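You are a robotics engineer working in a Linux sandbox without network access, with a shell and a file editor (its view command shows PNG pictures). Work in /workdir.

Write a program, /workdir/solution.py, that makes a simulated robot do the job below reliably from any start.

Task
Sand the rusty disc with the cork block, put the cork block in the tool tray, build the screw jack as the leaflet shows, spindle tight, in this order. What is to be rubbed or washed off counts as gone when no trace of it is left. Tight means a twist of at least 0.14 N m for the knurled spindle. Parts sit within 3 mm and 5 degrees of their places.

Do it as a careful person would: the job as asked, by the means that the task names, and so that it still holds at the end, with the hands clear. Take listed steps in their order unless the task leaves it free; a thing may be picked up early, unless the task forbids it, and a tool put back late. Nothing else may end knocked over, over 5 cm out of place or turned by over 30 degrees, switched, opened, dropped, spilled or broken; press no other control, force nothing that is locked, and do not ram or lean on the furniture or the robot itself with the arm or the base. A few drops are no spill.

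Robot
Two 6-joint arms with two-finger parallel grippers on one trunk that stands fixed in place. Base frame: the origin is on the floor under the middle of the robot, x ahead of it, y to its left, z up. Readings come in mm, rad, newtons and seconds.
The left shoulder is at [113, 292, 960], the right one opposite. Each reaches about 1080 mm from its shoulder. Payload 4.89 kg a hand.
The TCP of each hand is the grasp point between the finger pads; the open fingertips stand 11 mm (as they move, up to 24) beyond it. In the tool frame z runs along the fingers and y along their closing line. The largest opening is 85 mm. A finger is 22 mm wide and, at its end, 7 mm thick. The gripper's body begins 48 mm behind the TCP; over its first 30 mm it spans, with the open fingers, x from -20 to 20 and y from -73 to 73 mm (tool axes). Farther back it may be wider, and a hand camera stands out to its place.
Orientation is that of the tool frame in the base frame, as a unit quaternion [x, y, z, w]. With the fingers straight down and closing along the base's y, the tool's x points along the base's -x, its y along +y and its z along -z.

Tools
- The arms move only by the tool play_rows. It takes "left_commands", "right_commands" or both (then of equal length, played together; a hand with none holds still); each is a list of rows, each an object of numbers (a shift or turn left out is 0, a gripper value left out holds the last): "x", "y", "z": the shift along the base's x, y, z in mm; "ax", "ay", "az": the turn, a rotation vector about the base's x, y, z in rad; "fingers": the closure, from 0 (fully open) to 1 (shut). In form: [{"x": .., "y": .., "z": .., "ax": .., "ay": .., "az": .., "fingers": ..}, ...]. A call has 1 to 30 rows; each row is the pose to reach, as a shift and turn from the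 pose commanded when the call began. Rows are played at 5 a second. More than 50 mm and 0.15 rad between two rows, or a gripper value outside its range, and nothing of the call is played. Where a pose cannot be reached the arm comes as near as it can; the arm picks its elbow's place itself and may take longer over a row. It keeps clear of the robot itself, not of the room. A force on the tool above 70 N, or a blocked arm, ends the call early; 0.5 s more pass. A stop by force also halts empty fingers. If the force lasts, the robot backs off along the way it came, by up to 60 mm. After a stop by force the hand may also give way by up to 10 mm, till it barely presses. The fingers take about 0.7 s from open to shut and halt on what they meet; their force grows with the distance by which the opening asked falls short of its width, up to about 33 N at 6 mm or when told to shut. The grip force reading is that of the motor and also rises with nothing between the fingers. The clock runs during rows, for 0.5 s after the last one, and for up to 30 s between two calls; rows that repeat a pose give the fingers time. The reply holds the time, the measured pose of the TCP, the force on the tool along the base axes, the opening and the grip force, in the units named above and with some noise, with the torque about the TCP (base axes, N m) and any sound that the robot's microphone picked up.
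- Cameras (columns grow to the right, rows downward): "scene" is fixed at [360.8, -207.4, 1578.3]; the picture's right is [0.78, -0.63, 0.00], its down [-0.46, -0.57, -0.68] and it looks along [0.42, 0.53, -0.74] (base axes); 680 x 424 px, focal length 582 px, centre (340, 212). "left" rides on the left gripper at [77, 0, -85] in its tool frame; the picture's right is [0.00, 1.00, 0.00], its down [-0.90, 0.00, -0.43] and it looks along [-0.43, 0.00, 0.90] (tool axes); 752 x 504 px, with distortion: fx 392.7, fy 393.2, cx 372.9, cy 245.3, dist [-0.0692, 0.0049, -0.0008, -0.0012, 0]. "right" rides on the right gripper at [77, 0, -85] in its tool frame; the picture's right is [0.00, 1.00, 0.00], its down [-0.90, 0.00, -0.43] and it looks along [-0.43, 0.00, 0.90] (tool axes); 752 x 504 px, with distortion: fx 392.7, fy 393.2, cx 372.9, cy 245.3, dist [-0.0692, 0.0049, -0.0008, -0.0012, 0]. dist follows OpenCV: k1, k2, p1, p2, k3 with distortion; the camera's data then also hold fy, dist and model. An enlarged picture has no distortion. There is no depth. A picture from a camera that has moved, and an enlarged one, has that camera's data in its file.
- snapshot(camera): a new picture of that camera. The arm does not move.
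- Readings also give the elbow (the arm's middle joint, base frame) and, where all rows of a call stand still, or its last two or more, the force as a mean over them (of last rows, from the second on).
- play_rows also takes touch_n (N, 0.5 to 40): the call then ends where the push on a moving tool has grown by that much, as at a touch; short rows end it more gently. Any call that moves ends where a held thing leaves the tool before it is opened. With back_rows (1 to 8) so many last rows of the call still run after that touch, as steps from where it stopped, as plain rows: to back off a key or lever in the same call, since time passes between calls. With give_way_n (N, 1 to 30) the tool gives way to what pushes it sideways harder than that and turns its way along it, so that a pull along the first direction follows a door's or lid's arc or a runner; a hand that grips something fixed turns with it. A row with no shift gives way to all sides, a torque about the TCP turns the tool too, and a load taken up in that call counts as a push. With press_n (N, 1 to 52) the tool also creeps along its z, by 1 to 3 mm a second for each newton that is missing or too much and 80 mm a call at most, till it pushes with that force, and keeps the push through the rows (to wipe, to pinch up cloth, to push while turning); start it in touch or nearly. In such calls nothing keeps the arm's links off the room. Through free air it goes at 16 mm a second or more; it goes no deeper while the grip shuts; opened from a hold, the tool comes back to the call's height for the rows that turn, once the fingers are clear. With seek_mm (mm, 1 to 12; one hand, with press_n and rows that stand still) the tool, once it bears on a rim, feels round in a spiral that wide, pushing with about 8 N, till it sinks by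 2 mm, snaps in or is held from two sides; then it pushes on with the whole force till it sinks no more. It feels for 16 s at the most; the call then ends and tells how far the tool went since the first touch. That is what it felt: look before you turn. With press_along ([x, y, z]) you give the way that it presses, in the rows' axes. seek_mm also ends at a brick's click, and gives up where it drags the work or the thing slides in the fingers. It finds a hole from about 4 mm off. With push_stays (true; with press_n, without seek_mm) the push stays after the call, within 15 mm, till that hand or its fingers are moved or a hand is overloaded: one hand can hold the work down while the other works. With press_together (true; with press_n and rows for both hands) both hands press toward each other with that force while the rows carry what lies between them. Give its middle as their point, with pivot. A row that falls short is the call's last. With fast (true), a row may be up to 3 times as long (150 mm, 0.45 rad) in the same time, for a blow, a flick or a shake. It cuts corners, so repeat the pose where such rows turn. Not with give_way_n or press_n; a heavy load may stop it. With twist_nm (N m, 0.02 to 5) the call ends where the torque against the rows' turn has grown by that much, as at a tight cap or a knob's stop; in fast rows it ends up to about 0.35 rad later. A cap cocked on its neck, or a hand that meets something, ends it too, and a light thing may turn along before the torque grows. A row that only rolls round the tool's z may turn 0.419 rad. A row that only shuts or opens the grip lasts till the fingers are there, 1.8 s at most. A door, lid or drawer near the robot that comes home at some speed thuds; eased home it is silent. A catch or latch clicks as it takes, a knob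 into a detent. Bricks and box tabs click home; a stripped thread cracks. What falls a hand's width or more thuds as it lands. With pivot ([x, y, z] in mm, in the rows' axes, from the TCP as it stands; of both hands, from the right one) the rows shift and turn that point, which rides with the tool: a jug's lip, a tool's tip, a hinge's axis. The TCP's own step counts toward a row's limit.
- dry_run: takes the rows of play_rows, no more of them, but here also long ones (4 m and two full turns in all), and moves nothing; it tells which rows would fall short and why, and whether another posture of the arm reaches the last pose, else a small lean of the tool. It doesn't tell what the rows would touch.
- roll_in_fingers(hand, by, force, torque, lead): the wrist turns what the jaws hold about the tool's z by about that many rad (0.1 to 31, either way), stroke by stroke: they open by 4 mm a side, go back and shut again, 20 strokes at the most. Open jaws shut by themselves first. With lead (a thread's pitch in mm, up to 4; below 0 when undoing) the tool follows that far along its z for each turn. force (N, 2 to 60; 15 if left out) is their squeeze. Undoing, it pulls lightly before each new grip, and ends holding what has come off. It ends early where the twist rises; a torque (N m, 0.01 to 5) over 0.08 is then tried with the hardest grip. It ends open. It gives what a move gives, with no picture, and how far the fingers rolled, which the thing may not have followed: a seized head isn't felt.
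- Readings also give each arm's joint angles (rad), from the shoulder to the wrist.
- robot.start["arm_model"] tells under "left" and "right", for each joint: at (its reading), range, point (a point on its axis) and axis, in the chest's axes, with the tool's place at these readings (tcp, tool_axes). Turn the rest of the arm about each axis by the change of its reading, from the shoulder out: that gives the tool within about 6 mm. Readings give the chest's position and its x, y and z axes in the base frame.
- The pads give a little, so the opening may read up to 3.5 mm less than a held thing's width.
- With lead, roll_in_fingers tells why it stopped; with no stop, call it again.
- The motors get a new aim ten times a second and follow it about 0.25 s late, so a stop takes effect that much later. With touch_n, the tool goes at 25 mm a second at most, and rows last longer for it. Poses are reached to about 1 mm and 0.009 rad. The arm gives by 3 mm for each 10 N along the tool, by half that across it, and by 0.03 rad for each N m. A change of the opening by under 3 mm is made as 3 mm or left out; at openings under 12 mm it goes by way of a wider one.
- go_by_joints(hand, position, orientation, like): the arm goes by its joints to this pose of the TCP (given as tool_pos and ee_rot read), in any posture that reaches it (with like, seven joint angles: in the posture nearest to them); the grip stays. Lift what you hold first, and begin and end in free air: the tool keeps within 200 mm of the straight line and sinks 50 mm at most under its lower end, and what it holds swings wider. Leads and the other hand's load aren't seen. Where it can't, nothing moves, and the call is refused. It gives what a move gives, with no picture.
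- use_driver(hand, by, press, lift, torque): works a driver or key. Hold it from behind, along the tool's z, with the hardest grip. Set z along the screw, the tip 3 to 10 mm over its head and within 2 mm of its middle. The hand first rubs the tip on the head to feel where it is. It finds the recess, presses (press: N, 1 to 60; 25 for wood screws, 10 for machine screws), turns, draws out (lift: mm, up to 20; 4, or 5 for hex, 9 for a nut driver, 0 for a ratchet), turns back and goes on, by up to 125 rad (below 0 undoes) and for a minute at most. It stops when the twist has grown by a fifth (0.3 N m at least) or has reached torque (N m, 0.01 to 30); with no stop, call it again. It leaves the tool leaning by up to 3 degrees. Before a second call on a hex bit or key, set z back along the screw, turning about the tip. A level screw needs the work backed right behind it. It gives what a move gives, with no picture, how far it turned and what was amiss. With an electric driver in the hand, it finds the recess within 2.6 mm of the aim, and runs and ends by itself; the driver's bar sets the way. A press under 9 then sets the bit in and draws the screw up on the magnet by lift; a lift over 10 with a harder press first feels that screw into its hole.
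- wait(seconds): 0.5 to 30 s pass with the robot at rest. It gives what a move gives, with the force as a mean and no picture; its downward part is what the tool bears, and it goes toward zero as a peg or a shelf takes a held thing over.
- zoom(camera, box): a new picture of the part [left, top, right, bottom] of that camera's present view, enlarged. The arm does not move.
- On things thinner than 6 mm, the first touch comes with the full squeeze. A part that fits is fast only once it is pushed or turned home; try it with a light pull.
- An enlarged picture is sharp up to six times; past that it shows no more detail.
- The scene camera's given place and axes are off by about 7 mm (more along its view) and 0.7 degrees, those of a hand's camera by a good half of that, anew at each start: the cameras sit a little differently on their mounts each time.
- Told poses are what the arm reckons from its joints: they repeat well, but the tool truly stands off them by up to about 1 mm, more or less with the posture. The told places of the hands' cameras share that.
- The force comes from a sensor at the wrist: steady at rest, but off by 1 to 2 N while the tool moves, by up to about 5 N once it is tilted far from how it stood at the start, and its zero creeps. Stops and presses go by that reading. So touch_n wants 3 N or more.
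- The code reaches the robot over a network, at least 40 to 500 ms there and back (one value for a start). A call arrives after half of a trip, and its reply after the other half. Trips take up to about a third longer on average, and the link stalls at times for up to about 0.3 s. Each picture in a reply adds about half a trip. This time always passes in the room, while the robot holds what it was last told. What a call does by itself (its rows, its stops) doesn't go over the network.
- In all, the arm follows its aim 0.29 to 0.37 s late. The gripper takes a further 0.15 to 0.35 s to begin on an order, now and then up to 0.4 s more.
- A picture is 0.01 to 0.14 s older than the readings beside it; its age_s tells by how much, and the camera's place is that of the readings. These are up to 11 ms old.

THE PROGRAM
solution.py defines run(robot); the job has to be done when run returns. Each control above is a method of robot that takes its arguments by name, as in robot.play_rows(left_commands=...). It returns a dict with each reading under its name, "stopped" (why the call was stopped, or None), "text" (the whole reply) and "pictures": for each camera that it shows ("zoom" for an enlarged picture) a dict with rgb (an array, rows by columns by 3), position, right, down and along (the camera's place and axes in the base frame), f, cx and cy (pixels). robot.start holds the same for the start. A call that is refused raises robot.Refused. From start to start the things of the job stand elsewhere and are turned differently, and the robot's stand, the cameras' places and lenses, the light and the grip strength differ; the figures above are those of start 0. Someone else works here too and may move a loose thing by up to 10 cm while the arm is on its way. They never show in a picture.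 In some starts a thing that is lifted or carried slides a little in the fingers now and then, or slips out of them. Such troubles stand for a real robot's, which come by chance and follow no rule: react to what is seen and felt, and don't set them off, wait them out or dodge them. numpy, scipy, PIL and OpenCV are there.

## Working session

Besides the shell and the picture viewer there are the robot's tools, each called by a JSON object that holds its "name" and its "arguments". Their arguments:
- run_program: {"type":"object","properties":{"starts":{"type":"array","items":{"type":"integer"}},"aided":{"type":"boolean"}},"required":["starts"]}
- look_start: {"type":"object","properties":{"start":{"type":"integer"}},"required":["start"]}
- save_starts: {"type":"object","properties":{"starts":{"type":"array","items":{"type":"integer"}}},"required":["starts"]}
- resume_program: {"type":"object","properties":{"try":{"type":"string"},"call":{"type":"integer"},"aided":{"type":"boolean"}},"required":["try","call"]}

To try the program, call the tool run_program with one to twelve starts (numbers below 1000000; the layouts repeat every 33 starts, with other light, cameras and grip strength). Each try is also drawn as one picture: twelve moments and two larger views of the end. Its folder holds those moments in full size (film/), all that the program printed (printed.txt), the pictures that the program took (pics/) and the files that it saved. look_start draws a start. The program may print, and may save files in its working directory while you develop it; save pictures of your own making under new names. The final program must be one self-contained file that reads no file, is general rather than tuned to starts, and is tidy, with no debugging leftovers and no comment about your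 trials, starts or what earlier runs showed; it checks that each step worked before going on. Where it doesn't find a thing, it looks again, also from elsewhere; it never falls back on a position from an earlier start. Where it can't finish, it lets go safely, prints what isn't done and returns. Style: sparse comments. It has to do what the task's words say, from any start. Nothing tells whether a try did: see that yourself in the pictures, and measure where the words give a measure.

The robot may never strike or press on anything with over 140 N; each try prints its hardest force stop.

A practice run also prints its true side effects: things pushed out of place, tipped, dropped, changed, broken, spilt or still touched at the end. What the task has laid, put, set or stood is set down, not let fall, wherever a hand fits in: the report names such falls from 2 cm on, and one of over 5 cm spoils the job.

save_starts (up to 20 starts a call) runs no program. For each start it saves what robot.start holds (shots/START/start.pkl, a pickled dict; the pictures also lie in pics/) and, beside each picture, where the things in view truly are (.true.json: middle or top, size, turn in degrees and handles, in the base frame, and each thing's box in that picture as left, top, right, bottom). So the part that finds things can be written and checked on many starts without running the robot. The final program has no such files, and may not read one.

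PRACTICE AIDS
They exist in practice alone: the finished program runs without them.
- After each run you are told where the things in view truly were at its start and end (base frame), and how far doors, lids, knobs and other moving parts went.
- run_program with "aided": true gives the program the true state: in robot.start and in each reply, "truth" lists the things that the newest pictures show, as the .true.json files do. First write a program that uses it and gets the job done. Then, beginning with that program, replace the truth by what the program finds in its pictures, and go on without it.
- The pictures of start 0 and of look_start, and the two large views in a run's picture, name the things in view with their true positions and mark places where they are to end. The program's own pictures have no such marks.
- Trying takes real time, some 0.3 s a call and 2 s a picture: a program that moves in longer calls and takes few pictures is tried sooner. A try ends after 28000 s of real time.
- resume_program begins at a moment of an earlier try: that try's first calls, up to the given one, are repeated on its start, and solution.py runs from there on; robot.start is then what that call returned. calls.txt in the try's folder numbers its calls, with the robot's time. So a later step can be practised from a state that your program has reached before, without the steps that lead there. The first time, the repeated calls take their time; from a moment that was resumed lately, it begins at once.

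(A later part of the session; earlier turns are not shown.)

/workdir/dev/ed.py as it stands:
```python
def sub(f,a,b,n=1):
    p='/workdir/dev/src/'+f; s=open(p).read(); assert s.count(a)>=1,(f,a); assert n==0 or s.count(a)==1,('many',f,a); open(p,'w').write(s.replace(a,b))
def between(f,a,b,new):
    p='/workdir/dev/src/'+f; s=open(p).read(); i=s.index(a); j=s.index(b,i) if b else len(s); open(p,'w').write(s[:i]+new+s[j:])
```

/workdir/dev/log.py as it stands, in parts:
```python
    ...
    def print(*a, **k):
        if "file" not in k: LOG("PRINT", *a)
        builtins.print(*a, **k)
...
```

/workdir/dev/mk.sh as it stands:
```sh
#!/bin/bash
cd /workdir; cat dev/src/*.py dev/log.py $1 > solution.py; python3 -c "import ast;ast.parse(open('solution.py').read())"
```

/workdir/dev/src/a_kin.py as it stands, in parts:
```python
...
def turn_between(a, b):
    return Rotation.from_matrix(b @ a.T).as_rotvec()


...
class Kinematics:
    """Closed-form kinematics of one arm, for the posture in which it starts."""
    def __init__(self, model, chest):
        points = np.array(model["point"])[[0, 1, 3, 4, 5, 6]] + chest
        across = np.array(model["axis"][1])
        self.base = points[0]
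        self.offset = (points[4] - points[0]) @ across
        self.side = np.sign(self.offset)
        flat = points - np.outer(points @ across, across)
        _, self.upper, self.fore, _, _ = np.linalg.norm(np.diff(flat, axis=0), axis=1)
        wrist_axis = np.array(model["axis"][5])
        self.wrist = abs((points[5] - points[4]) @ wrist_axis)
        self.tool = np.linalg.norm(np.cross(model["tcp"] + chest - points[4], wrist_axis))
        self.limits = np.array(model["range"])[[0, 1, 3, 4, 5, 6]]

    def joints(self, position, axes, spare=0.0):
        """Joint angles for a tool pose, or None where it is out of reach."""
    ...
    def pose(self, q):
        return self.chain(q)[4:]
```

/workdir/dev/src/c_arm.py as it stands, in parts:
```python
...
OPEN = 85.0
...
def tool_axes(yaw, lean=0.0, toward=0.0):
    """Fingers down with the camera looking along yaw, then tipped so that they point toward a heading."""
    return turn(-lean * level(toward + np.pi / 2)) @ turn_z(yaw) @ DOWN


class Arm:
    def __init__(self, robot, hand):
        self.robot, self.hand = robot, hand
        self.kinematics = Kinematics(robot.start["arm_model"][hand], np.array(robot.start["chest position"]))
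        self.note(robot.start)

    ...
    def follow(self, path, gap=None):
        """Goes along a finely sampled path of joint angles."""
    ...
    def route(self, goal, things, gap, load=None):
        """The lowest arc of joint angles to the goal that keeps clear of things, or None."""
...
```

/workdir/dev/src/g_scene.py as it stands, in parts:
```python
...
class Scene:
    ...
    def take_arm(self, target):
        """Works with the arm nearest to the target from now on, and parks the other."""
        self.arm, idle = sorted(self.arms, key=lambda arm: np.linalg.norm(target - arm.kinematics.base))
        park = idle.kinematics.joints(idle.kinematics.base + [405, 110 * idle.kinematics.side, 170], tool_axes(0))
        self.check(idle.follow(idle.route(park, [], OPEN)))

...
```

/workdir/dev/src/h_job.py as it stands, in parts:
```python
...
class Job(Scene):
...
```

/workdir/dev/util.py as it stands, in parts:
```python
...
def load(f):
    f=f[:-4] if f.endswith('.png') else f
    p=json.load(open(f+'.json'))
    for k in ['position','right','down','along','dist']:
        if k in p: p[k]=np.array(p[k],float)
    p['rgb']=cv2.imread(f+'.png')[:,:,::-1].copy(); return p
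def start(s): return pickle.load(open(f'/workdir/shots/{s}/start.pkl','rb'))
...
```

```bash
cd /workdir; cut -c1-1500 runs/024_start100/printed.txt | head -12; grep -n "dry_run\|self-coll\|body" -r dev/*.py dev/*.txt 2>/dev/null | grep -i "dry_run" | head
```

```text
[700.8 287.7 788.3] [ 0.335  0.911  1.606  2.36   2.714 -1.401] [[-2.96706, 2.96706], [-1.65806, 1.95477], [0.03491, 2.86234], [-1.15192, 4.76475], [-2.96706, 2.96706], [-3.05433, 3.05433]]
[465.1, -309.5, 1129.6] [-33.9, -407.1, 1374.1] [375.0, 302.9, 1220.8]
{'stopped': None, 'text': "left hand would fall short: row 2, 3, 4, 5 (row 2: the arm would meet the robot's body; short by 6.0 mm and 0.0 rad; no clear posture reaches the last pose from here; it does with the tool turned by [0.035, 0.105, 0.244] rad about the base axes)", 'left hand would fall short': "row 2, 3, 4, 5 (row 2: the arm would meet the robot's body; short by 6.0 mm and 0.0 rad; no clear posture reaches the last pose from here; it does with the tool turned by [0.035, 0.105, 0.244] rad about the base axes)"}
0 [ 0.33589467  0.910584    1.60383163  2.35737355  2.71300592 -1.39909016] [array([ 377.,  310., 1221.]), array([594., 234., 903.]), array([550., 107., 903.]), array([643.,  75., 888.]), array([701., 288., 788.])]
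10 [ 0.32217507  0.92022765  1.6109315   2.40391922  2.71494972 -1.43184078] [array([ 381.,  313., 1217.]), array([594., 242., 896.]), array([551., 115., 896.]), array([645.,  84., 884.]), array([703., 297., 784.])]
20 [ 0.30839541  0.93048727  1.61698598  2.45042028  2.71649203 -1.46498801] [array([ 385.,  317., 1214.]), array([594., 250., 889.]), array([553., 123., 889.]), array([648.,  92., 879.]), array([706., 305., 780.])]
40 [ 0.28067458  0.95273043  1.62591739  2.54285716  2.71833292 -1.53220325] [array([ 393.,  324., 1206.]), array([594., 266., 875.]), array([557., 138., 875.]), array([653., 110., 871.]), array([710., 323., 772.])]
70 [ 0.23876293  0.98984576  1.63133356  2.67841071  2.71788307 -1.63422393] [array([ 405.,  336., 1193.]), array([594., 290., 853.]), array([563., 160., 853.]), array([660., 136., 859.]), array([717., 349., 760.])]
{'stopped': None, 'text': "t: 495.1\nleft_tool_pos: [701.8, 291.0, 786.4]\nleft_ee_rot: [0.667, 0.51, 0.431, -0.33]\nleft_contact_force: [2.4, 2.6, 2.5]\nleft_ft_torque: [-0.46, 0.26, 0.27]\nleft_finger_gap: 74.0\nleft_grip_force: 0.1\nleft_joint angles: [0.33, 0.915, 0.0, 1.607, 2.379, 2.714, -1.414]\nleft_elbow: [376.0, 304.2, 1219.1]\nleft hand out of reach, approached as far as the arm can: row 2 (row 2: the arm would meet the robot's body; short by 6.0 mm and 0.0 rad)\nright_tool_pos: [465.1, -309.4, 1129.6]\nright_ee_rot: [-0.001, 1.0, 0.0, 0.001]\nright_contact_force: [-0.1, 0.1, 0.4]\nright_ft_torque: [-0.04, -0.02, 0.0]\nright_finger_gap: 85.2\nright_grip_force: 0.1\nright_joint angles: [-0.059, -0.225, 0.0, 1.801, 1.58, 1.571, -0.059]\nright_elbow: [-33.9, -407.1, 1374.1]\nleft joints allow a turn about the tool's z of: [0.0, -1.745]\nchest position: [-0.1, 0.2, 960.0]\nchest axes: [[1.0, 0.0, 0.0], [0.0, 1.0, 0.0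], [0.0, 0.0, 1.0]]", 't': 495.1, 'left_tool_pos': [701.8, 291.0, 786.4], 'left_ee_rot': [0.667, 0.51, 0.431, -0.33], 'left_contact_force': [2.4, 2.6, 2.5], 'left_ft_torque': [-0.46, 0.26, 0.27], 'left_finger_gap': 74.0, 'left_grip_force': 0.1, 'left_joint angles': [0.33, 0.915, 0.0, 1.607, 2.379, 2.714, -1.414], 'left_elbow': [376.0, 304.2, 1219.1], 'left hand out of reach, approached as far as the arm can': "row 2 (row 2: the arm would meet the robot's body; short by 6.0 mm and 0.0 rad)", 'right_tool_pos': [465.1, -309.4, 1129.6], 'right_ee_rot': [-0.001,
dev/x.py:24:    r = robot.dry_run(left_commands=rows)
```

```bash
cd /workdir; cat > dev/x.py <<'EOF'

def _run(robot):
    import pickle, re
    job = Job(robot)
    rng = np.random.default_rng(0)
    out = []
    for arm in job.arms:
        k = arm.kinematics
        n = 0
        while n < (260 if arm.hand == "left" else 80):
            p = np.array([rng.uniform(450, 950), k.side * rng.uniform(-100, 650), rng.uniform(760, 950)])
            axes = tool_axes(rng.uniform(-np.pi, np.pi), rng.uniform(0.5, 1.3), rng.uniform(-np.pi, np.pi))
            q = k.joints(p, axes, 0.06)
            if q is None: continue
            if abs(q[4] - np.pi / 2) < 0.75 and rng.random() < 0.85: continue
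            n += 1
            ts = np.r_[np.linspace(0, 0.6, 11)[1:], np.linspace(0.6, 1, 21)[1:]]
            path = [arm.q + t * (q - arm.q) for t in ts]
            rows = []
            for qq in path:
                pos, ax = k.pose(qq)
                rows.append(dict(zip(("x", "y", "z", "ax", "ay", "az"), map(float, [*(pos - arm.position), *turn_between(arm.axes, ax)]))))
            try:
                r = robot.dry_run(**{arm.hand + "_commands": rows})["text"]
            except robot.Refused as e:
                r = "REFUSED " + str(e)
            out.append((arm.hand, np.array(path), r))
    pickle.dump(out, open("dry.pkl", "wb"))
EOF
dev/mk.sh dev/x.py
```

```text
(no output)
```

{"name": "run_program", "arguments": {"starts": [0]}}

```text
start 0: the program ran to its end; ended at 22 s after 340 calls; force stops 0; side effects: none; picture: runs/025_start0/film.png
truly, at the start (base frame, mm): cork block middle [764.0, 193.0, 756.0], turned -81.0 degrees; rusty disc middle [855.0, 125.0, 763.0], turned 0.0 degrees; tool tray top [859.0, 23.0, 744.0], turned -93.0 degrees; thrust ring middle [866.0, 426.0, 773.0], turned -113.0 degrees; jack saddle middle [744.0, 324.0, 754.0], turned -24.0 degrees; knurled spindle middle [847.0, 185.0, 760.0], turned -154.0 degrees; vice screw bar middle [480.0, 535.0, 846.0], turned to 0.0 degrees (shut 0.0, open 200.0); vice jaw middle [480.0, 610.0, 870.0], slid to 0.0 (shut 0.0, open 80.0); top tool cabinet drawer middle [819.0, -450.0, 872.0], slid to 0.0 (shut 0.0, open 375.0); tool tray middle [859.0, 23.0, 747.0], turned -93.0 degrees; second tool cabinet drawer middle [819.0, -450.0, 779.0], slid to 0.0 (shut 0.0, open 375.0)
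truly, at the end (base frame, mm): cork block middle [764.0, 193.0, 756.0], turned -81.0 degrees; rusty disc middle [855.0, 125.0, 763.0], turned 0.0 degrees; tool tray top [859.0, 23.0, 744.0], turned -93.0 degrees; thrust ring middle [866.0, 426.0, 773.0], turned -113.0 degrees; jack saddle middle [744.0, 324.0, 754.0], turned -24.0 degrees; knurled spindle middle [847.0, 185.0, 760.0], turned -154.0 degrees; vice screw bar middle [480.0, 535.0, 846.0], turned to 0.0 degrees (shut 0.0, open 200.0); vice jaw middle [480.0, 610.0, 870.0], slid to 0.0 (shut 0.0, open 80.0); top tool cabinet drawer middle [819.0, -450.0, 872.0], slid to 0.0 (shut 0.0, open 375.0); tool tray middle [859.0, 23.0, 747.0], turned -93.0 degrees; second tool cabinet drawer middle [819.0, -450.0, 779.0], slid to 0.0 (shut 0.0, open 375.0)
truly, parts that move: vice screw bar turns from 0 (shut) to 200 (open) degrees: 0 at the start, 0 to 0 on the way, 0 at the end; vice jaw slides from 0 (shut) to 80 (open) mm: 0 at the start, 0 to 0 on the way, 0 at the end; top tool cabinet drawer slides from 0 (shut) to 375 (open) mm: 0 at the start, 0 to 0 on the way, 0 at the end; second tool cabinet drawer slides from 0 (shut) to 375 (open) mm: 0 at the start, 0 to 0 on the way, 0 at the end
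```

```bash
cd /workdir; cat > dev/t30.py <<'EOF'
import pickle, re, sys, collections
import numpy as np
src = "".join(open(f"/workdir/dev/src/{f}").read() for f in ("a_kin.py","b_shapes.py"))
exec(src)
st = pickle.load(open("/workdir/shots/0/start.pkl","rb"))
K = {h: Kinematics(st["arm_model"][h], np.array(st["chest position"])) for h in ("left","right")}
D = pickle.load(open("/workdir/runs/025_start0/dry.pkl","rb"))
print(collections.Counter(re.sub(r"[-\d.]+","#",r)[:30]+ "|" + (re.search(r"\(row \d+: ([^;]*)", r).group(1) if "(row" in r else "") for h,p,r in D).most_common(12))
good, bad = [], []
for h, path, r in D:
    m = re.search(r"\(row (\d+): ([^;]*)", r)
    if r.startswith("REFUSED"): continue
    if not m: good += [(h,q) for q in path]
    else:
        i = int(m.group(1)) - 1
        good += [(h,q) for q in path[:i]]
        if "body" in m.group(2): bad.append((h,path[i]))
        else: print(h, path[i].round(2), r[:200])
print(len(good), len(bad))
for h,q in sorted(bad, key=lambda b: b[1][4]): print(h, q.round(2))
pickle.dump((good,bad), open("/workdir/dev/gb.pkl","wb"))
EOF
python3 dev/t30.py | head -150
```

```text
[('every row is in reach|', 208), ('left hand would fall short: ro|the arm would meet the other arm', 115), ("right hand would fall short: r|the arm would meet the robot's body", 4), ('right hand would fall short: r|joint 3 at its end (1 is at the shoulder)', 4), ("left hand would fall short: ro|the arm would meet the robot's body", 3), ('right hand would fall short: r|joint 6 at its end (1 is at the shoulder)', 3), ('left hand would fall short: ro|joint 3 at its end (1 is at the shoulder)', 2), ('left hand would fall short: ro|joint 6 at its end (1 is at the shoulder)', 1)]
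left [0.48 0.68 1.19 1.56 1.92 1.18] left hand would fall short: row 12, 13, 14, 15, 16, 17, 18, 19, 20, 21, 22, 23, 24, 25, 26, 27, 28, 29, 30 (row 12: the arm would meet the other arm; short by 9.0 mm and 0.017 rad; another posture of 
left [ 0.49  1.09  0.81  2.12  0.62 -1.96] left hand would fall short: row 30 (row 30: the arm would meet the other arm; short by 15.0 mm and 0.035 rad; no clear posture reaches the last pose from here; it does with the tool turned by [-0.192,
left [0.48 0.69 1.19 1.46 1.87 0.62] left hand would fall short: row 19, 20, 21, 22, 23, 24, 25, 26, 27, 28, 29, 30 (row 19: the arm would meet the other arm; short by 12.0 mm and 0.017 rad; no clear posture reaches the last pose from he
left [ 0.47  0.84  1.15  2.5   2.28 -0.93] left hand would fall short: row 20, 21, 22, 23, 24, 25, 26, 27, 28, 29, 30 (row 20: the arm would meet the other arm; short by 15.0 mm and 0.035 rad; no clear posture reaches the last pose from here; 
left [ 0.48  0.69  1.17  1.73  2.1  -0.99] left hand would fall short: row 12, 13, 14, 15, 16, 17, 18, 19, 20, 21, 22, 23, 24, 25, 26, 27, 28, 29, 30 (row 12: the arm would meet the other arm; short by 5.0 mm and 0.017 rad; another posture of 
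left [0.44 0.85 1.23 1.93 2.46 0.32] left hand would fall short: row 18, 19, 20, 21, 22, 23, 24, 25, 26, 27, 28, 29, 30 (row 18: the arm would meet the other arm; short by 10.0 mm and 0.017 rad; no clear posture reaches the last pose fro
left [ 0.49  0.67  1.29  1.87  2.31 -0.59] left hand would fall short: row 19, 20, 21, 22, 23, 24, 25, 26, 27, 28, 29, 30 (row 19: the arm would meet the other arm; short by 12.0 mm and 0.035 rad; another posture of the arm reaches the last po
left [ 0.6   0.64  1.48  2.19  2.38 -0.11] left hand would fall short: row 17, 18, 19, 20, 21, 22, 23, 24, 25, 26, 27, 28, 29, 30 (row 17: the arm would meet the other arm; short by 16.0 mm and 0.035 rad; another posture of the arm reaches the
left [ 0.48  0.86  1.02  2.31  2.06 -0.84] left hand would fall short: row 11, 12, 13, 14, 15, 16, 17, 18, 19, 20, 21, 22, 23, 24, 25, 26, 27, 28, 29, 30 (row 11: the arm would meet the other arm; short by 10.0 mm and 0.017 rad; another postur
left [ 0.45  0.87  1.17  1.9   2.54 -0.45] left hand would fall short: row 18, 19, 20, 21, 22, 23, 24, 25, 26, 27, 28, 29, 30 (row 18: the arm would meet the other arm; short by 19.0 mm and 0.035 rad; another posture of the arm reaches the las
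left [0.46 1.02 0.77 2.45 2.13 0.61] left hand would fall short: row 13, 14, 15, 16, 17, 18, 19, 20, 21, 22, 23, 24, 25, 26, 27, 28, 29, 30 (row 13: the arm would meet the other arm; short by 9.0 mm and 0.017 rad; another posture of the 
left [ 0.47  1.06  0.74  2.34  0.96 -2.06] left hand would fall short: row 15, 16, 17, 18, 19, 20, 21, 22, 23, 24, 25, 26, 27, 28, 29, 30 (row 15: the arm would meet the other arm; short by 24.0 mm and 0.07 rad; another posture of the arm reac
left [0.45 0.91 0.92 0.85 1.79 1.71] left hand would fall short: row 20, 21, 22, 23, 24, 25, 26, 27, 28, 29, 30 (row 20: the arm would meet the other arm; short by 5.0 mm and 0.017 rad; no clear posture reaches the last pose from here; i
left [0.46 0.82 1.08 2.06 2.37 1.15] left hand would fall short: row 13, 14, 15, 16, 17, 18, 19, 20, 21, 22, 23, 24, 25, 26, 27, 28, 29, 30 (row 13: the arm would meet the other arm; short by 5.0 mm and 0.017 rad; another posture of the 
left [ 0.48  0.73  1.33  2.71  0.95 -1.31] left hand would fall short: row 18, 19, 20, 21, 22, 23, 24, 25, 26, 27, 28, 29, 30 (row 18: the arm would meet the other arm; short by 13.0 mm and 0.035 rad; another posture of the arm reaches the las
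left [0.25 0.89 1.08 1.06 0.47 2.87] left hand would fall short: row 30 (row 30: joint 3 at its end (1 is at the shoulder); short by 10.0 mm and 5.236 rad; another posture of the arm reaches the last pose)
left [0.46 0.89 0.73 0.96 1.47 1.89] left hand would fall short: row 24, 25, 26, 27, 28, 29, 30 (row 24: the arm would meet the other arm; short by 6.0 mm and 0.017 rad; no clear posture reaches the last pose from here; it does with the 
left [0.57 0.82 0.92 2.24 2.12 1.61] left hand would fall short: row 10, 11, 12, 13, 14, 15, 16, 17, 18, 19, 20, 21, 22, 23, 24, 25, 26, 27, 28, 29, 30 (row 10: the arm would meet the other arm; short by 78.0 mm and 0.175 rad; another po
left [0.49 0.82 1.42 2.73 1.2  1.72] left hand would fall short: row 18, 19, 20, 21, 22, 23, 24, 25, 26, 27, 28, 29, 30 (row 18: the arm would meet the other arm; short by 21.0 mm and 0.035 rad; another posture of the arm reaches the las
left [0.46 0.95 0.87 1.92 0.84 1.55] left hand would fall short: row 27, 28, 29, 30 (row 27: the arm would meet the other arm; short by 12.0 mm and 0.017 rad; no clear posture reaches the last pose from here; it does with the tool turned
left [ 0.5   0.82  0.92  1.62  1.93 -2.11] left hand would fall short: row 14, 15, 16, 17, 18, 19, 20, 21, 22, 23, 24, 25, 26, 27, 28, 29, 30 (row 14: the arm would meet the other arm; short by 17.0 mm and 0.07 rad; another posture of the arm 
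left [ 0.5   0.83  1.11  2.38  2.11 -0.03] left hand would fall short: row 10, 11, 12, 13, 14, 15, 16, 17, 18, 19, 20, 21, 22, 23, 24, 25, 26, 27, 28, 29, 30 (row 10: the arm would meet the other arm; short by 25.0 mm and 0.035 rad; another po
left [0.51 0.87 0.68 1.22 1.87 0.34] left hand would fall short: row 12, 13, 14, 15, 16, 17, 18, 19, 20, 21, 22, 23, 24, 25, 26, 27, 28, 29, 30 (row 12: the arm would meet the other arm; short by 15.0 mm and 0.017 rad; another posture of
left [0.48 1.04 0.8  2.47 2.35 0.97] left hand would fall short: row 15, 16, 17, 18, 19, 20, 21, 22, 23, 24, 25, 26, 27, 28, 29, 30 (row 15: the arm would meet the other arm; short by 23.0 mm and 0.052 rad; no clear posture reaches the l
left [0.52 0.66 1.15 2.01 2.08 0.19] left hand would fall short: row 14, 15, 16, 17, 18, 19, 20, 21, 22, 23, 24, 25, 26, 27, 28, 29, 30 (row 14: the arm would meet the other arm; short by 16.0 mm and 0.017 rad; another posture of the arm
left [ 0.48  0.78  1.31  2.61  2.18 -0.52] left hand would fall short: row 14, 15, 16, 17, 18, 19, 20, 21, 22, 23, 24, 25, 26, 27, 28, 29, 30 (row 14: the arm would meet the other arm; short by 13.0 mm and 0.017 rad; another posture of the arm
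left [ 0.47  1.01  0.8   1.23  2.29 -1.92] left hand would fall short: row 21, 22, 23, 24, 25, 26, 27, 28, 29, 30 (row 21: the arm would meet the other arm; short by 17.0 mm and 0.07 rad; no clear posture reaches the last pose from here; it do
left [0.48 0.96 0.91 2.52 0.97 1.26] left hand would fall short: row 15, 16, 17, 18, 19, 20, 21, 22, 23, 24, 25, 26, 27, 28, 29, 30 (row 15: the arm would meet the other arm; short by 25.0 mm and 0.035 rad; another posture of the arm rea
left [ 0.46  1.03  0.88  2.44  2.33 -2.  ] left hand would fall short: row 15, 16, 17, 18, 19, 20, 21, 22, 23, 24, 25, 26, 27, 28, 29, 30 (row 15: the arm would meet the other arm; short by 8.0 mm and 0.017 rad; another posture of the arm reac
left [ 0.79  1.01  1.58  3.59  1.53 -2.36] left hand would fall short: row 27, 28, 29, 30 (row 27: the arm would meet the other arm; short by 11.0 mm and 3.089 rad; another posture of the arm reaches the last pose)
left [ 0.46  1.02  0.7   1.87  2.36 -0.47] left hand would fall short: row 23, 24, 25, 26, 27, 28, 29, 30 (row 23: the arm would meet the other arm; short by 4.0 mm and 0.0 rad; no clear posture reaches the last pose from here)
left [ 0.47  0.94  0.83  1.49  0.76 -0.33] left hand would fall short: row 28, 29, 30 (row 28: the arm would meet the other arm; short by 13.0 mm and 0.017 rad; no clear posture reaches the last pose from here; it does with the tool turned by 
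left [ 0.62  0.59  1.45  1.51  1.98 -0.44] left hand would fall short: row 25 (row 25: the arm would meet the other arm; short by 6.0 mm and 0.017 rad; another posture of the arm reaches the last pose)
left [ 0.4   1.16  1.12  2.64  0.49 -2.56] left hand would fall short: row 28 (row 28: the arm would meet the other arm; short by 12.0 mm and 4.032 rad; another posture of the arm reaches the last pose)
left [ 0.47  1.01  0.81  2.48  1.38 -0.72] left hand would fall short: row 19, 20, 21, 22, 23, 24, 25, 26, 27, 28, 29, 30 (row 19: the arm would meet the other arm; short by 15.0 mm and 0.017 rad; no clear posture reaches the last pose from he
left [ 0.46  0.98  0.97  2.47  0.59 -1.2 ] left hand would fall short: row 22, 23, 24, 25, 26, 27, 28, 29, 30 (row 22: the arm would meet the other arm; short by 9.0 mm and 0.017 rad; no clear posture reaches the last pose from here; it does w
left [0.45 0.66 1.43 1.9  2.56 1.02] left hand would fall short: row 20, 21, 22, 23, 24, 25, 26, 27, 28, 29, 30 (row 20: the arm would meet the other arm; short by 8.0 mm and 0.017 rad; no clear posture reaches the last pose from here; i
left [0.45 1.13 0.6  2.25 1.55 1.4 ] left hand would fall short: row 15, 16, 17, 18, 19, 20, 21, 22, 23, 24, 25, 26, 27, 28, 29, 30 (row 15: the arm would meet the other arm; short by 8.0 mm and 0.017 rad; another posture of the arm reac
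left [ 0.48  1.13  0.75  2.44  0.8  -2.3 ] left hand would fall short: row 19, 20, 21, 22, 23, 24, 25, 26, 27, 28, 29, 30 (row 19: the arm would meet the other arm; short by 14.0 mm and 0.035 rad; another posture of the arm reaches the last po
left [ 0.48  1.13  0.82  2.92  1.79 -2.61] left hand would fall short: row 23, 24, 25, 26, 27, 28, 29, 30 (row 23: the arm would meet the other arm; short by 23.0 mm and 0.07 rad; no clear posture reaches the last pose from here; it does with 
left [ 0.5   0.88  0.93  2.1   2.2  -0.82] left hand would fall short: row 10, 11, 12, 13, 14, 15, 16, 17, 18, 19, 20, 21, 22, 23, 24, 25, 26, 27, 28, 29, 30 (row 10: the arm would meet the other arm; short by 28.0 mm and 0.052 rad; another po
left [0.45 0.86 1.17 2.5  2.09 1.32] left hand would fall short: row 29, 30 (row 29: the arm would meet the other arm; short by 13.0 mm and 0.035 rad; no clear posture reaches the last pose from here; it does with the tool turned by [-0.
left [0.45 0.73 1.3  2.04 2.5  2.19] left hand would fall short: row 19, 20, 21, 22, 23, 24, 25, 26, 27, 28, 29, 30 (row 19: the arm would meet the other arm; short by 17.0 mm and 0.07 rad; another posture of the arm reaches the last pos
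left [ 0.42  0.81  1.16  1.64  0.54 -2.04] left hand would fall short: row 23, 24, 25, 26, 27, 28, 29, 30 (row 23: the arm would meet the other arm; short by 9.0 mm and 0.017 rad; no clear posture reaches the last pose from here; it does with 
left [ 0.49  0.71  1.09  1.68  2.29 -2.06] left hand would fall short: row 15, 16, 17, 18, 19, 20, 21, 22, 23, 24, 25, 26, 27, 28, 29, 30 (row 15: the arm would meet the other arm; short by 11.0 mm and 0.052 rad; no clear posture reaches the l
left [0.49 0.66 1.18 1.25 2.24 0.62] left hand would fall short: row 18, 19, 20, 21, 22, 23, 24, 25, 26, 27, 28, 29, 30 (row 18: the arm would meet the other arm; short by 14.0 mm and 0.035 rad; no clear posture reaches the last pose fro
left [0.46 1.02 0.86 2.4  0.75 2.09] left hand would fall short: row 18, 19, 20, 21, 22, 23, 24, 25, 26, 27, 28, 29, 30 (row 18: the arm would meet the other arm; short by 11.0 mm and 0.017 rad; another posture of the arm reaches the las
left [ 0.46  0.8   1.08  1.36  2.18 -1.21] left hand would fall short: row 17, 18, 19, 20, 21, 22, 23, 24, 25, 26, 27, 28, 29, 30 (row 17: the arm would meet the other arm; short by 14.0 mm and 0.052 rad; no clear posture reaches the last pose
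left [0.64 0.6  1.42 2.53 1.74 0.67] left hand would fall short: row 19, 20, 21, 22, 23, 24, 25, 26, 27, 28, 29, 30 (row 19: the arm would meet the other arm; short by 22.0 mm and 0.017 rad; another posture of the arm reaches the last po
left [0.48 0.88 0.76 1.15 1.49 1.64] left hand would fall short: row 21, 22, 23, 24, 25, 26, 27, 28, 29, 30 (row 21: the arm would meet the other arm; short by 9.0 mm and 0.017 rad; no clear posture reaches the last pose from here; it do
left [ 0.44  0.92  1.27  2.86  2.3  -2.31] left hand would fall short: row 17, 18, 19, 20, 21, 22, 23, 24, 25, 26, 27, 28, 29 (row 17: the arm would meet the other arm; short by 9.0 mm and 0.035 rad; another posture of the arm reaches the last
left [ 0.5   0.91  0.82  2.24  2.28 -1.4 ] left hand would fall short: row 12, 13, 14, 15, 16, 17, 18, 19, 20, 21, 22, 23, 24, 25, 26, 27, 28, 29, 30 (row 12: the arm would meet the other arm; short by 26.0 mm and 0.052 rad; no clear posture r
left [ 0.47  0.87  1.31  3.07  1.68 -1.27] left hand would fall short: row 22, 23, 24, 25, 26, 27, 28, 29, 30 (row 22: the arm would meet the other arm; short by 8.0 mm and 0.017 rad; another posture of the arm reaches the last pose)
left [ 0.45  0.92  1.31  2.84  2.32 -2.01] left hand would fall short: row 21, 22, 23, 24, 25, 26, 27, 28, 29, 30 (row 21: the arm would meet the other arm; short by 11.0 mm and 0.035 rad; another posture of the arm reaches the last pose)
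left [0.49 0.73 0.97 1.52 2.11 0.4 ] left hand would fall short: row 11, 12, 13, 14, 15, 16, 17, 18, 19, 20, 21, 22, 23, 24, 25, 26, 27, 28, 29, 30 (row 11: the arm would meet the other arm; short by 17.0 mm and 0.017 rad; another postur
left [ 0.46  1.12  0.53  1.29  1.09 -1.4 ] left hand would fall short: row 19, 20, 21, 22, 23, 24, 25, 26, 27, 28, 29, 30 (row 19: the arm would meet the other arm; short by 7.0 mm and 0.017 rad; no clear posture reaches the last pose from her
left [0.44 0.84 1.24 2.27 2.41 0.03] left hand would fall short: row 13, 14, 15, 16, 17, 18, 19, 20, 21, 22, 23, 24, 25, 26, 27, 28, 29, 30 (row 13: the arm would meet the other arm; short by 19.0 mm and 0.035 rad; another posture of the
left [ 0.48  1.11  0.49  1.06  0.78 -2.  ] left hand would fall short: row 22, 23, 24, 25, 26, 27, 28, 29, 30 (row 22: the arm would meet the other arm; short by 19.0 mm and 0.052 rad; no clear posture reaches the last pose from here; it does 
left [0.47 1.04 0.82 2.24 0.9  1.61] left hand would fall short: row 20, 21, 22, 23, 24, 25, 26, 27, 28, 29, 30 (row 20: the arm would meet the other arm; short by 27.0 mm and 0.035 rad; no clear posture reaches the last pose from here; 
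left [ 0.47  0.84  0.97  1.72  2.22 -0.84] left hand would fall short: row 10, 11, 12, 13, 14, 15, 16, 17, 18, 19, 20, 21, 22, 23, 24, 25, 26, 27, 28, 29, 30 (row 10: the arm would meet the other arm; short by 5.0 mm and 0.017 rad; another pos
left [ 0.55  0.84  1.02  2.33  2.16 -1.87] left hand would fall short: row 10, 11, 12, 13, 14, 15, 16, 17, 18, 19, 20, 21, 22, 23, 24, 25, 26, 27, 28, 29, 30 (row 10: the arm would meet the other arm; short by 65.0 mm and 0.175 rad; another po
< truncated lines 63-65 >
... short: row 12, 13, 14, 15, 16, 17, 18, 19, 20, 21, 22, 23, 24, 25, 26, 27, 28, 29, 30 (row 12: the arm would meet the other arm; short by 15.0 mm and 0.017 rad; another posture of
left [0.51 0.6  1.15 1.64 2.05 0.72] left hand would fall short: row 11, 12, 13, 14, 15, 16, 17, 18, 19, 20, 21, 22, 23, 24, 25, 26, 27, 28, 29, 30 (row 11: the arm would meet the other arm; short by 6.0 mm and 0.0 rad; another posture o
left [ 0.71  0.41  1.75  2.19  2.27 -2.48] left hand would fall short: row 24, 25, 26, 27, 28, 29, 30 (row 24: joint 6 at its end (1 is at the shoulder); short by 2.0 mm and 0.593 rad; another posture of the arm reaches the last pose)
left [ 0.46  0.76  1.1   1.    1.72 -2.12] left hand would fall short: row 23, 24, 25, 26, 27, 28, 29, 30 (row 23: the arm would meet the other arm; short by 8.0 mm and 0.052 rad; no clear posture reaches the last pose from here; it does with 
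left [ 0.46  1.12  0.7   2.17  2.27 -1.2 ] left hand would fall short: row 26, 27, 28, 29, 30 (row 26: the arm would meet the other arm; short by 9.0 mm and 0.017 rad; no clear posture reaches the last pose from here; it does with the tool tur
left [ 0.49  0.68  1.27  2.04  2.11 -1.91] left hand would fall short: row 10, 11, 12, 13, 14, 15, 16, 17, 18, 19, 20, 21, 22, 23, 24, 25, 26, 27, 28, 29, 30 (row 10: the arm would meet the other arm; short by 8.0 mm and 0.035 rad; another pos
left [0.48 0.81 1.07 2.01 2.36 1.42] left hand would fall short: row 16, 17, 18, 19, 20, 21, 22, 23, 24, 25, 26, 27, 28, 29, 30 (row 16: the arm would meet the other arm; short by 14.0 mm and 0.035 rad; another posture of the arm reaches
left [0.46 0.76 1.36 2.41 2.24 0.28] left hand would fall short: row 15, 16, 17, 18, 19, 20, 21, 22, 23, 24, 25, 26, 27, 28, 29, 30 (row 15: the arm would meet the other arm; short by 13.0 mm and 0.017 rad; another posture of the arm rea
left [0.54 0.72 1.17 2.28 2.1  0.55] left hand would fall short: row 10, 11, 12, 13, 14, 15, 16, 17, 18, 19, 20, 21, 22, 23, 24, 25, 26, 27, 28, 29, 30 (row 10: the arm would meet the other arm; short by 32.0 mm and 0.035 rad; another po
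left [0.49 0.65 1.3  1.7  2.   1.63] left hand would fall short: row 24, 25, 26, 27, 28, 29, 30 (row 24: the arm would meet the other arm; short by 9.0 mm and 0.017 rad; no clear posture reaches the last pose from here; it does with the 
left [ 0.04  1.26  1.03  2.7   0.35 -2.88] left hand would fall short: row 28, 29, 30 (row 28: joint 3 at its end (1 is at the shoulder); short by 6.0 mm and 2.862 rad; another posture of the arm reaches the last pose)
left [0.45 0.78 1.38 2.53 2.32 0.52] left hand would fall short: row 17, 18, 19, 20, 21, 22, 23, 24, 25, 26, 27, 28, 29, 30 (row 17: the arm would meet the other arm; short by 10.0 mm and 0.017 rad; no clear posture reaches the last pose
left [0.47 0.78 1.04 1.43 1.9  0.72] left hand would fall short: row 16, 17, 18, 19, 20, 21, 22, 23, 24, 25, 26, 27, 28, 29, 30 (row 16: the arm would meet the other arm; short by 7.0 mm and 0.0 rad; another posture of the arm reaches th
left [ 0.5   1.13  0.88  2.69  0.87 -1.28] left hand would fall short: row 23, 24, 25, 26, 27, 28, 29, 30 (row 23: the arm would meet the other arm; short by 27.0 mm and 0.052 rad; another posture of the arm reaches the last pose)
left [0.42 0.79 1.27 2.35 0.85 2.  ] left hand would fall short: row 24, 25, 26, 27, 28, 29, 30 (row 24: the arm would meet the other arm; short by 8.0 mm and 0.017 rad; no clear posture reaches the last pose from here; it does with the 
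left [ 0.46  0.95  0.88  1.6   2.52 -1.2 ] left hand would fall short: row 19, 20, 21, 22, 23, 24, 25, 26, 27, 28, 29, 30 (row 19: the arm would meet the other arm; short by 9.0 mm and 0.035 rad; no clear posture reaches the last pose from her
left [0.48 1.07 0.63 2.35 1.88 0.28] left hand would fall short: row 20, 21, 22, 23, 24, 25, 26, 27, 28, 29, 30 (row 20: the arm would meet the other arm; short by 24.0 mm and 0.017 rad; no clear posture reaches the last pose from here)
left [0.54 0.71 1.21 2.56 2.06 1.41] left hand would fall short: row 11, 12, 13, 14, 15, 16, 17, 18, 19, 20, 21, 22, 23, 24, 25, 26, 27, 28, 29, 30 (row 11: the arm would meet the other arm; short by 10.0 mm and 0.017 rad; another postur
left [ 0.64  0.81  1.5   2.75  1.12 -2.4 ] left hand would fall short: row 25 (row 25: the arm would meet the other arm; short by 11.0 mm and 3.211 rad; another posture of the arm reaches the last pose)
left [ 0.45  0.78  1.14  1.35  2.16 -1.56] left hand would fall short: row 14, 15, 16, 17, 18, 19, 20, 21, 22, 23, 24, 25, 26, 27, 28, 29, 30 (row 14: the arm would meet the other arm; short by 9.0 mm and 0.035 rad; another posture of the arm 
left [ 0.47  0.75  1.12  1.63  2.19 -1.15] left hand would fall short: row 13, 14, 15, 16, 17, 18, 19, 20, 21, 22, 23, 24, 25, 26, 27, 28, 29, 30 (row 13: the arm would meet the other arm; short by 12.0 mm and 0.035 rad; another posture of the
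left [0.49 0.75 1.15 2.46 1.15 1.38] left hand would fall short: row 17, 18, 19, 20, 21, 22, 23, 24, 25, 26, 27, 28, 29, 30 (row 17: the arm would meet the other arm; short by 16.0 mm and 0.017 rad; another posture of the arm reaches the
left [0.44 0.72 1.2  1.31 2.2  0.96] left hand would fall short: row 14, 15, 16, 17, 18, 19, 20, 21, 22, 23, 24, 25, 26, 27, 28, 29, 30 (row 14: the arm would meet the other arm; short by 8.0 mm and 0.017 rad; another posture of the arm 
left [ 0.5   0.68  1.36  2.21  2.21 -1.86] left hand would fall short: row 18, 19, 20, 21, 22, 23, 24, 25, 26, 27, 28, 29, 30 (row 18: the arm would meet the other arm; short by 14.0 mm and 0.052 rad; another posture of the arm reaches the las
left [0.46 0.79 1.2  2.48 1.3  0.97] left hand would fall short: row 21, 22, 23, 24, 25, 26, 27, 28, 29, 30 (row 21: the arm would meet the other arm; short by 14.0 mm and 0.017 rad; no clear posture reaches the last pose from here; it d
left [0.46 0.71 1.41 2.17 0.94 1.53] left hand would fall short: row 21, 22, 23, 24, 25, 26, 27, 28, 29, 30 (row 21: the arm would meet the other arm; short by 14.0 mm and 0.035 rad; another posture of the arm reaches the last pose)
left [ 0.52  0.95  1.35  3.04  1.21 -2.03] left hand would fall short: row 21, 22, 23, 24, 25, 28 (row 21: the arm would meet the other arm; short by 23.0 mm and 0.07 rad; another posture of the arm reaches the last pose)
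left [ 0.49  0.85  0.94  1.99  2.24 -0.84] left hand would fall short: row 16, 17, 18, 19, 20, 21, 22, 23, 24, 25, 26, 27, 28, 29, 30 (row 16: the arm would meet the other arm; short by 18.0 mm and 0.035 rad; no clear posture reaches the last 
left [0.47 1.   1.01 2.55 0.97 1.28] left hand would fall short: row 18, 19, 20, 21, 22, 23, 24, 25, 26, 27, 28, 29, 30 (row 18: the arm would meet the other arm; short by 23.0 mm and 0.035 rad; another posture of the arm reaches the las
left [ 0.46  0.79  0.98  1.12  2.17 -0.55] left hand would fall short: row 25, 26, 27, 28, 29, 30 (row 25: the arm would meet the other arm; short by 5.0 mm and 0.017 rad; no clear posture reaches the last pose from here; it does with the tool
left [0.47 0.65 1.42 1.72 2.18 1.68] left hand would fall short: row 20, 21, 22, 23, 24, 25, 26, 27, 28, 29, 30 (row 20: the arm would meet the other arm; short by 11.0 mm and 0.035 rad; another posture of the arm reaches the last pose)
left [0.46 0.77 1.16 1.88 1.96 2.07] left hand would fall short: row 18, 19, 20, 21, 22, 23, 24, 25, 26, 27, 28, 29, 30 (row 18: the arm would meet the other arm; short by 5.0 mm and 0.017 rad; no clear posture reaches the last pose from
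left [0.45 1.15 0.57 2.05 2.17 2.07] left hand would fall short: row 18, 19, 20, 21, 22, 23, 24, 25, 26, 27, 28, 29, 30 (row 18: the arm would meet the other arm; short by 5.0 mm and 0.017 rad; another posture of the arm reaches the last
left [0.47 1.12 0.74 2.16 0.62 0.41] left hand would fall short: row 18, 19, 20, 21, 22, 23, 24, 25, 26, 27, 28, 29, 30 (row 18: the arm would meet the other arm; short by 4.0 mm and 0.0 rad; another posture of the arm reaches the last p
left [ 0.48  0.79  1.03  1.62  2.11 -1.16] left hand would fall short: row 11, 12, 13, 14, 15, 16, 17, 18, 19, 20, 21, 22, 23, 24, 25, 26, 27, 28, 29, 30 (row 11: the arm would meet the other arm; short by 11.0 mm and 0.035 rad; another postur
left [0.46 0.94 1.07 2.43 2.32 0.56] left hand would fall short: row 18, 19, 20, 21, 22, 23, 24, 25, 26, 27, 28, 29, 30 (row 18: the arm would meet the other arm; short by 19.0 mm and 0.035 rad; no clear posture reaches the last pose fro
left [0.48 0.9  0.75 1.   2.19 0.26] left hand would fall short: row 15, 16, 17, 18, 19, 20, 21, 22, 23, 24, 25, 26, 27, 28, 29, 30 (row 15: the arm would meet the other arm; short by 9.0 mm and 0.017 rad; no clear posture reaches the la
left [ 0.58  0.65  1.36  1.57  2.42 -1.69] left hand would fall short: row 22, 23, 24, 25, 26, 27, 28, 29, 30 (row 22: the arm would meet the other arm; short by 11.0 mm and 0.052 rad; no clear posture reaches the last pose from here; it does 
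left [0.5  0.75 1.46 2.63 2.28 0.13] left hand would fall short: row 15, 16, 17, 18, 19, 20, 21, 22, 23, 24, 25, 26, 27, 28 (row 15: the arm would meet the other arm; short by 5.0 mm and 0.0 rad; another posture of the arm reaches the la
left [ 0.45  0.83  1.3   2.58  2.18 -0.25] left hand would fall short: row 13, 14, 15, 16, 17, 18, 19, 20, 21, 22, 23, 24, 25, 26, 27, 28, 29, 30 (row 13: the arm would meet the other arm; short by 11.0 mm and 0.017 rad; another posture of the
left [0.46 0.83 0.95 1.24 1.57 2.87] left hand would fall short: row 29, 30 (row 29: the arm would meet the other arm; short by 9.0 mm and 0.035 rad; no clear posture reaches the last pose from here; it does with the tool turned by [-0.1
left [0.49 0.7  1.28 2.32 1.99 1.83] left hand would fall short: row 15, 16, 17, 18, 19, 20, 21, 22, 23, 24, 25, 26, 27, 28, 29, 30 (row 15: the arm would meet the other arm; short by 5.0 mm and 0.017 rad; another posture of the arm reac
left [0.47 0.77 1.34 2.63 2.33 1.38] left hand would fall short: row 19, 20, 21, 22, 23, 24, 25, 26, 27, 28, 29, 30 (row 19: the arm would meet the other arm; short by 10.0 mm and 0.035 rad; another posture of the arm reaches the last po
left [ 0.47  1.04  0.72  1.58  1.1  -0.02] left hand would fall short: row 26, 27, 28, 29, 30 (row 26: the arm would meet the other arm; short by 18.0 mm and 0.017 rad; no clear posture reaches the last pose from here; it does with the tool tu
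left [0.49 0.85 0.84 1.73 0.98 1.  ] left hand would fall short: row 18, 19, 20, 21, 22, 23, 24, 25, 26, 27, 28, 29, 30 (row 18: the arm would meet the other arm; short by 24.0 mm and 0.035 rad; no clear posture reaches the last pose fro
left [ 0.47  1.11  0.71  2.45  1.56 -0.89] left hand would fall short: row 21, 22, 23, 24, 25, 26, 27, 28, 29, 30 (row 21: the arm would meet the other arm; short by 17.0 mm and 0.035 rad; no clear posture reaches the last pose from here)
left [0.45 0.79 1.36 2.14 0.47 2.77] left hand would fall short: row 28, 29, 30 (row 28: the arm would meet the other arm; short by 11.0 mm and 0.052 rad; no clear posture reaches the last pose from here; it does with the tool turned by 
left [ 0.36  1.3   0.45  2.26  0.61 -2.57] left hand would fall short: row 28 (row 28: the arm would meet the other arm; short by 16.0 mm and 5.079 rad; another posture of the arm reaches the last pose)
left [0.56 0.69 1.41 2.71 2.27 0.08] left hand would fall short: row 14, 15, 16, 17, 18, 19, 20, 21, 22, 23, 24, 25, 26, 27, 28, 29, 30 (row 14: the arm would meet the other arm; short by 22.0 mm and 0.035 rad; another posture of the arm
left [ 0.47  0.91  1.05  1.52  2.13 -2.46] left hand would fall short: row 25, 26, 27, 28, 29, 30 (row 25: the arm would meet the other arm; short by 9.0 mm and 0.052 rad; no clear posture reaches the last pose from here; it does with the tool
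left [ 0.47  1.16  0.62  2.61  0.77 -2.  ] left hand would fall short: row 21, 22, 23, 24, 25, 26, 27, 28, 29, 30 (row 21: the arm would meet the other arm; short by 9.0 mm and 0.035 rad; no clear posture reaches the last pose from here; it do
left [ 0.37  1.2   0.8   2.59  0.82 -2.59] left hand would fall short: row 26 (row 26: the arm would meet the other arm; short by 17.0 mm and 5.079 rad; another posture of the arm reaches the last pose)
left [0.43 0.91 1.23 2.7  2.2  0.22] left hand would fall short: row 21, 22, 23, 24, 25, 26, 27, 28, 29, 30 (row 21: the arm would meet the other arm; short by 6.0 mm and 0.017 rad; another posture of the arm reaches the last pose)
left [0.62 0.67 1.43 2.5  2.1  0.57] left hand would fall short: row 14, 15, 16, 17, 18, 19, 20, 21, 22, 23, 24, 25, 26, 27, 28, 29, 30 (row 14: the arm would meet the other arm; short by 17.0 mm and 0.017 rad; another posture of the arm
left [ 0.51  0.75  1.38  2.71  2.28 -1.34] left hand would fall short: row 12, 13, 14, 15, 16, 17, 18, 19, 20, 21, 22, 23, 24, 25, 26, 27, 28, 29, 30 (row 12: the arm would meet the other arm; short by 19.0 mm and 0.052 rad; no clear posture r
right [ 0.56  0.76  1.32  2.62  1.5  -2.63] right hand would fall short: row 27, 28, 29, 30 (row 27: joint 6 at its end (1 is at the shoulder); short by 2.0 mm and 0.559 rad; another posture of the arm reaches the last pose)
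right [ 0.64  1.05  0.96  2.27  2.43 -2.67] right hand would fall short: row 26, 27, 28, 29, 30 (row 26: joint 3 at its end (1 is at the shoulder); short by 6.0 mm and 5.219 rad; another posture of the arm reaches the last pose)
right [ 0.46  1.04  1.45  3.55  0.89 -2.29] right hand would fall short: row 25, 26, 27, 28, 29, 30 (row 25: joint 6 at its end (1 is at the shoulder); short by 2.0 mm and 0.681 rad; another posture of the arm reaches the last pose)
right [ 0.47  1.11  1.13  2.58  0.55 -2.53] right hand would fall short: row 27, 28, 29, 30 (row 27: joint 3 at its end (1 is at the shoulder); short by 4.0 mm and 2.775 rad; another posture of the arm reaches the last pose)
right [ 0.93  1.19  0.46  2.    2.38 -2.4 ] right hand would fall short: row 23 (row 23: joint 3 at its end (1 is at the shoulder); short by 13.0 mm and 5.934 rad; another posture of the arm reaches the last pose)
right [ 0.67  0.99  1.17  2.76  0.94 -2.28] right hand would fall short: row 20, 21, 22, 23, 24, 25, 26, 27, 28, 29, 30 (row 20: joint 3 at its end (1 is at the shoulder); short by 7.0 mm and 3.159 rad; another posture of the arm reaches the la
right [ 0.81  0.87  0.92  1.3   2.28 -2.2 ] right hand would fall short: row 19, 20, 21, 22, 23, 24, 25, 26, 27, 28, 29, 30 (row 19: joint 6 at its end (1 is at the shoulder); short by 2.0 mm and 0.803 rad; another posture of the arm reaches th
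8629 7
left [0.9  0.84 1.6  2.52 2.55 1.09]
right [0.93 1.18 0.93 2.16 2.56 0.84]
left [ 0.77  0.86  1.76  3.    2.58 -2.61]
right [0.75 0.92 1.49 3.05 2.59 1.36]
left [0.79 0.64 1.56 2.1  2.6  0.6 ]
right [ 0.6   0.8   1.55  2.95  2.62 -1.8 ]
right [0.47 1.06 0.89 1.79 2.63 1.44]
```

```bash
cd /workdir; cd dev; python3 - <<'EOF'
from ed import *
sub('a_kin.py', """        self.limits = np.array(model["range"])[[0, 1, 3, 4, 5, 6]]
""", """        self.limits = np.array(model["range"])[[0, 1, 3, 4, 5, 6]]
        self.limits[4] = 0.3, 2.54  # bent farther, the hand meets the forearm
""")
EOF
cd ..; python3 - <<'EOF'
import json,glob,numpy as np
for s in range(33):
    T={}
    for f in glob.glob(f"/workdir/shots/{s}/pics/*.true.json"):
        d=json.load(open(f))
        for t in (d if isinstance(d,list) else d.get("things",[])):
            T[t.get("name")]=t.get("middle") or t.get("top")
    print(s, {k.split()[-1]:[round(x) for x in v[:2]] for k,v in T.items() if k in("rusty disc","tool tray","thrust ring","cork block")})
EOF
cat > dev/x.py <<'EOF'

def _run(robot):
    import pickle, re
    job = Job(robot)
    rng = np.random.default_rng(0)
    out = []
    job.take_arm(np.array([800, 300, 800]))
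    arm = job.arm
    k = arm.kinematics
    arm.follow(arm.route(k.joints(np.array([650, 200, 1000.]), tool_axes(0)), [], OPEN))
    n = 0
    while n < 500:
        p = np.array([rng.uniform(500, 950), rng.uniform(-330, 200), rng.uniform(750, 1000)])
        axes = tool_axes(rng.uniform(-np.pi, np.pi), rng.uniform(0, 1.2), rng.uniform(-np.pi, np.pi))
        q = k.joints(p, axes, 0.06)
        if q is None or abs(q[5] - arm.q[5]) > 1.9: continue
        n += 1
        ts = np.r_[np.linspace(0, 0.6, 11)[1:], np.linspace(0.6, 1, 21)[1:]]
        path = [arm.q + t * (q - arm.q) for t in ts]
        rows = []
        for qq in path:
            pos, ax = k.pose(qq)
            rows.append(dict(zip(("x", "y", "z", "ax", "ay", "az"), map(float, [*(pos - arm.position), *turn_between(arm.axes, ax)]))))
        try:
            r = robot.dry_run(**{arm.hand + "_commands": rows})["text"]
        except robot.Refused as e:
            r = "REFUSED " + str(e)
        out.append((arm.hand, np.array(path), r))
    pickle.dump((out, job.arms[1].q), open("dry.pkl", "wb"))
EOF
dev/mk.sh dev/x.py
```

```text
Traceback (most recent call last):
  File "<stdin>", line 8, in <module>
TypeError: 'NoneType' object is not subscriptable
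```

{"name": "run_program", "arguments": {"starts": [0]}}

```text
start 0: the program ran to its end; ended at 37 s after 502 calls; force stops 0; side effects: none; picture: runs/026_start0/film.png
truly, at the start (base frame, mm): cork block middle [764.0, 193.0, 756.0], turned -81.0 degrees; rusty disc middle [855.0, 125.0, 763.0], turned 0.0 degrees; tool tray top [859.0, 23.0, 744.0], turned -93.0 degrees; thrust ring middle [866.0, 426.0, 773.0], turned -113.0 degrees; jack saddle middle [744.0, 324.0, 754.0], turned -24.0 degrees; knurled spindle middle [847.0, 185.0, 760.0], turned -154.0 degrees; vice screw bar middle [480.0, 535.0, 846.0], turned to 0.0 degrees (shut 0.0, open 200.0); vice jaw middle [480.0, 610.0, 870.0], slid to 0.0 (shut 0.0, open 80.0); top tool cabinet drawer middle [819.0, -450.0, 872.0], slid to 0.0 (shut 0.0, open 375.0); tool tray middle [859.0, 23.0, 747.0], turned -93.0 degrees; second tool cabinet drawer middle [819.0, -450.0, 779.0], slid to 0.0 (shut 0.0, open 375.0)
truly, at the end (base frame, mm): cork block middle [764.0, 193.0, 756.0], turned -81.0 degrees; rusty disc middle [855.0, 125.0, 763.0], turned 0.0 degrees; tool tray top [859.0, 23.0, 744.0], turned -93.0 degrees; thrust ring middle [866.0, 426.0, 773.0], turned -113.0 degrees; jack saddle middle [744.0, 324.0, 754.0], turned -24.0 degrees; knurled spindle middle [847.0, 185.0, 760.0], turned -154.0 degrees; tool tray middle [859.0, 23.0, 747.0], turned -93.0 degrees; vice screw bar middle [480.0, 535.0, 846.0], turned to 0.0 degrees (shut 0.0, open 200.0); jack leaflet middle [1040.0, 200.0, 873.0], turned -91.0 degrees
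truly, parts that move: vice screw bar turns from 0 (shut) to 200 (open) degrees: 0 at the start, 0 to 0 on the way, 0 at the end; vice jaw slides from 0 (shut) to 80 (open) mm: 0 at the start, 0 to 0 on the way, 0 at the end; top tool cabinet drawer slides from 0 (shut) to 375 (open) mm: 0 at the start, 0 to 0 on the way, 0 at the end; second tool cabinet drawer slides from 0 (shut) to 375 (open) mm: 0 at the start, 0 to 0 on the way, 0 at the end
```

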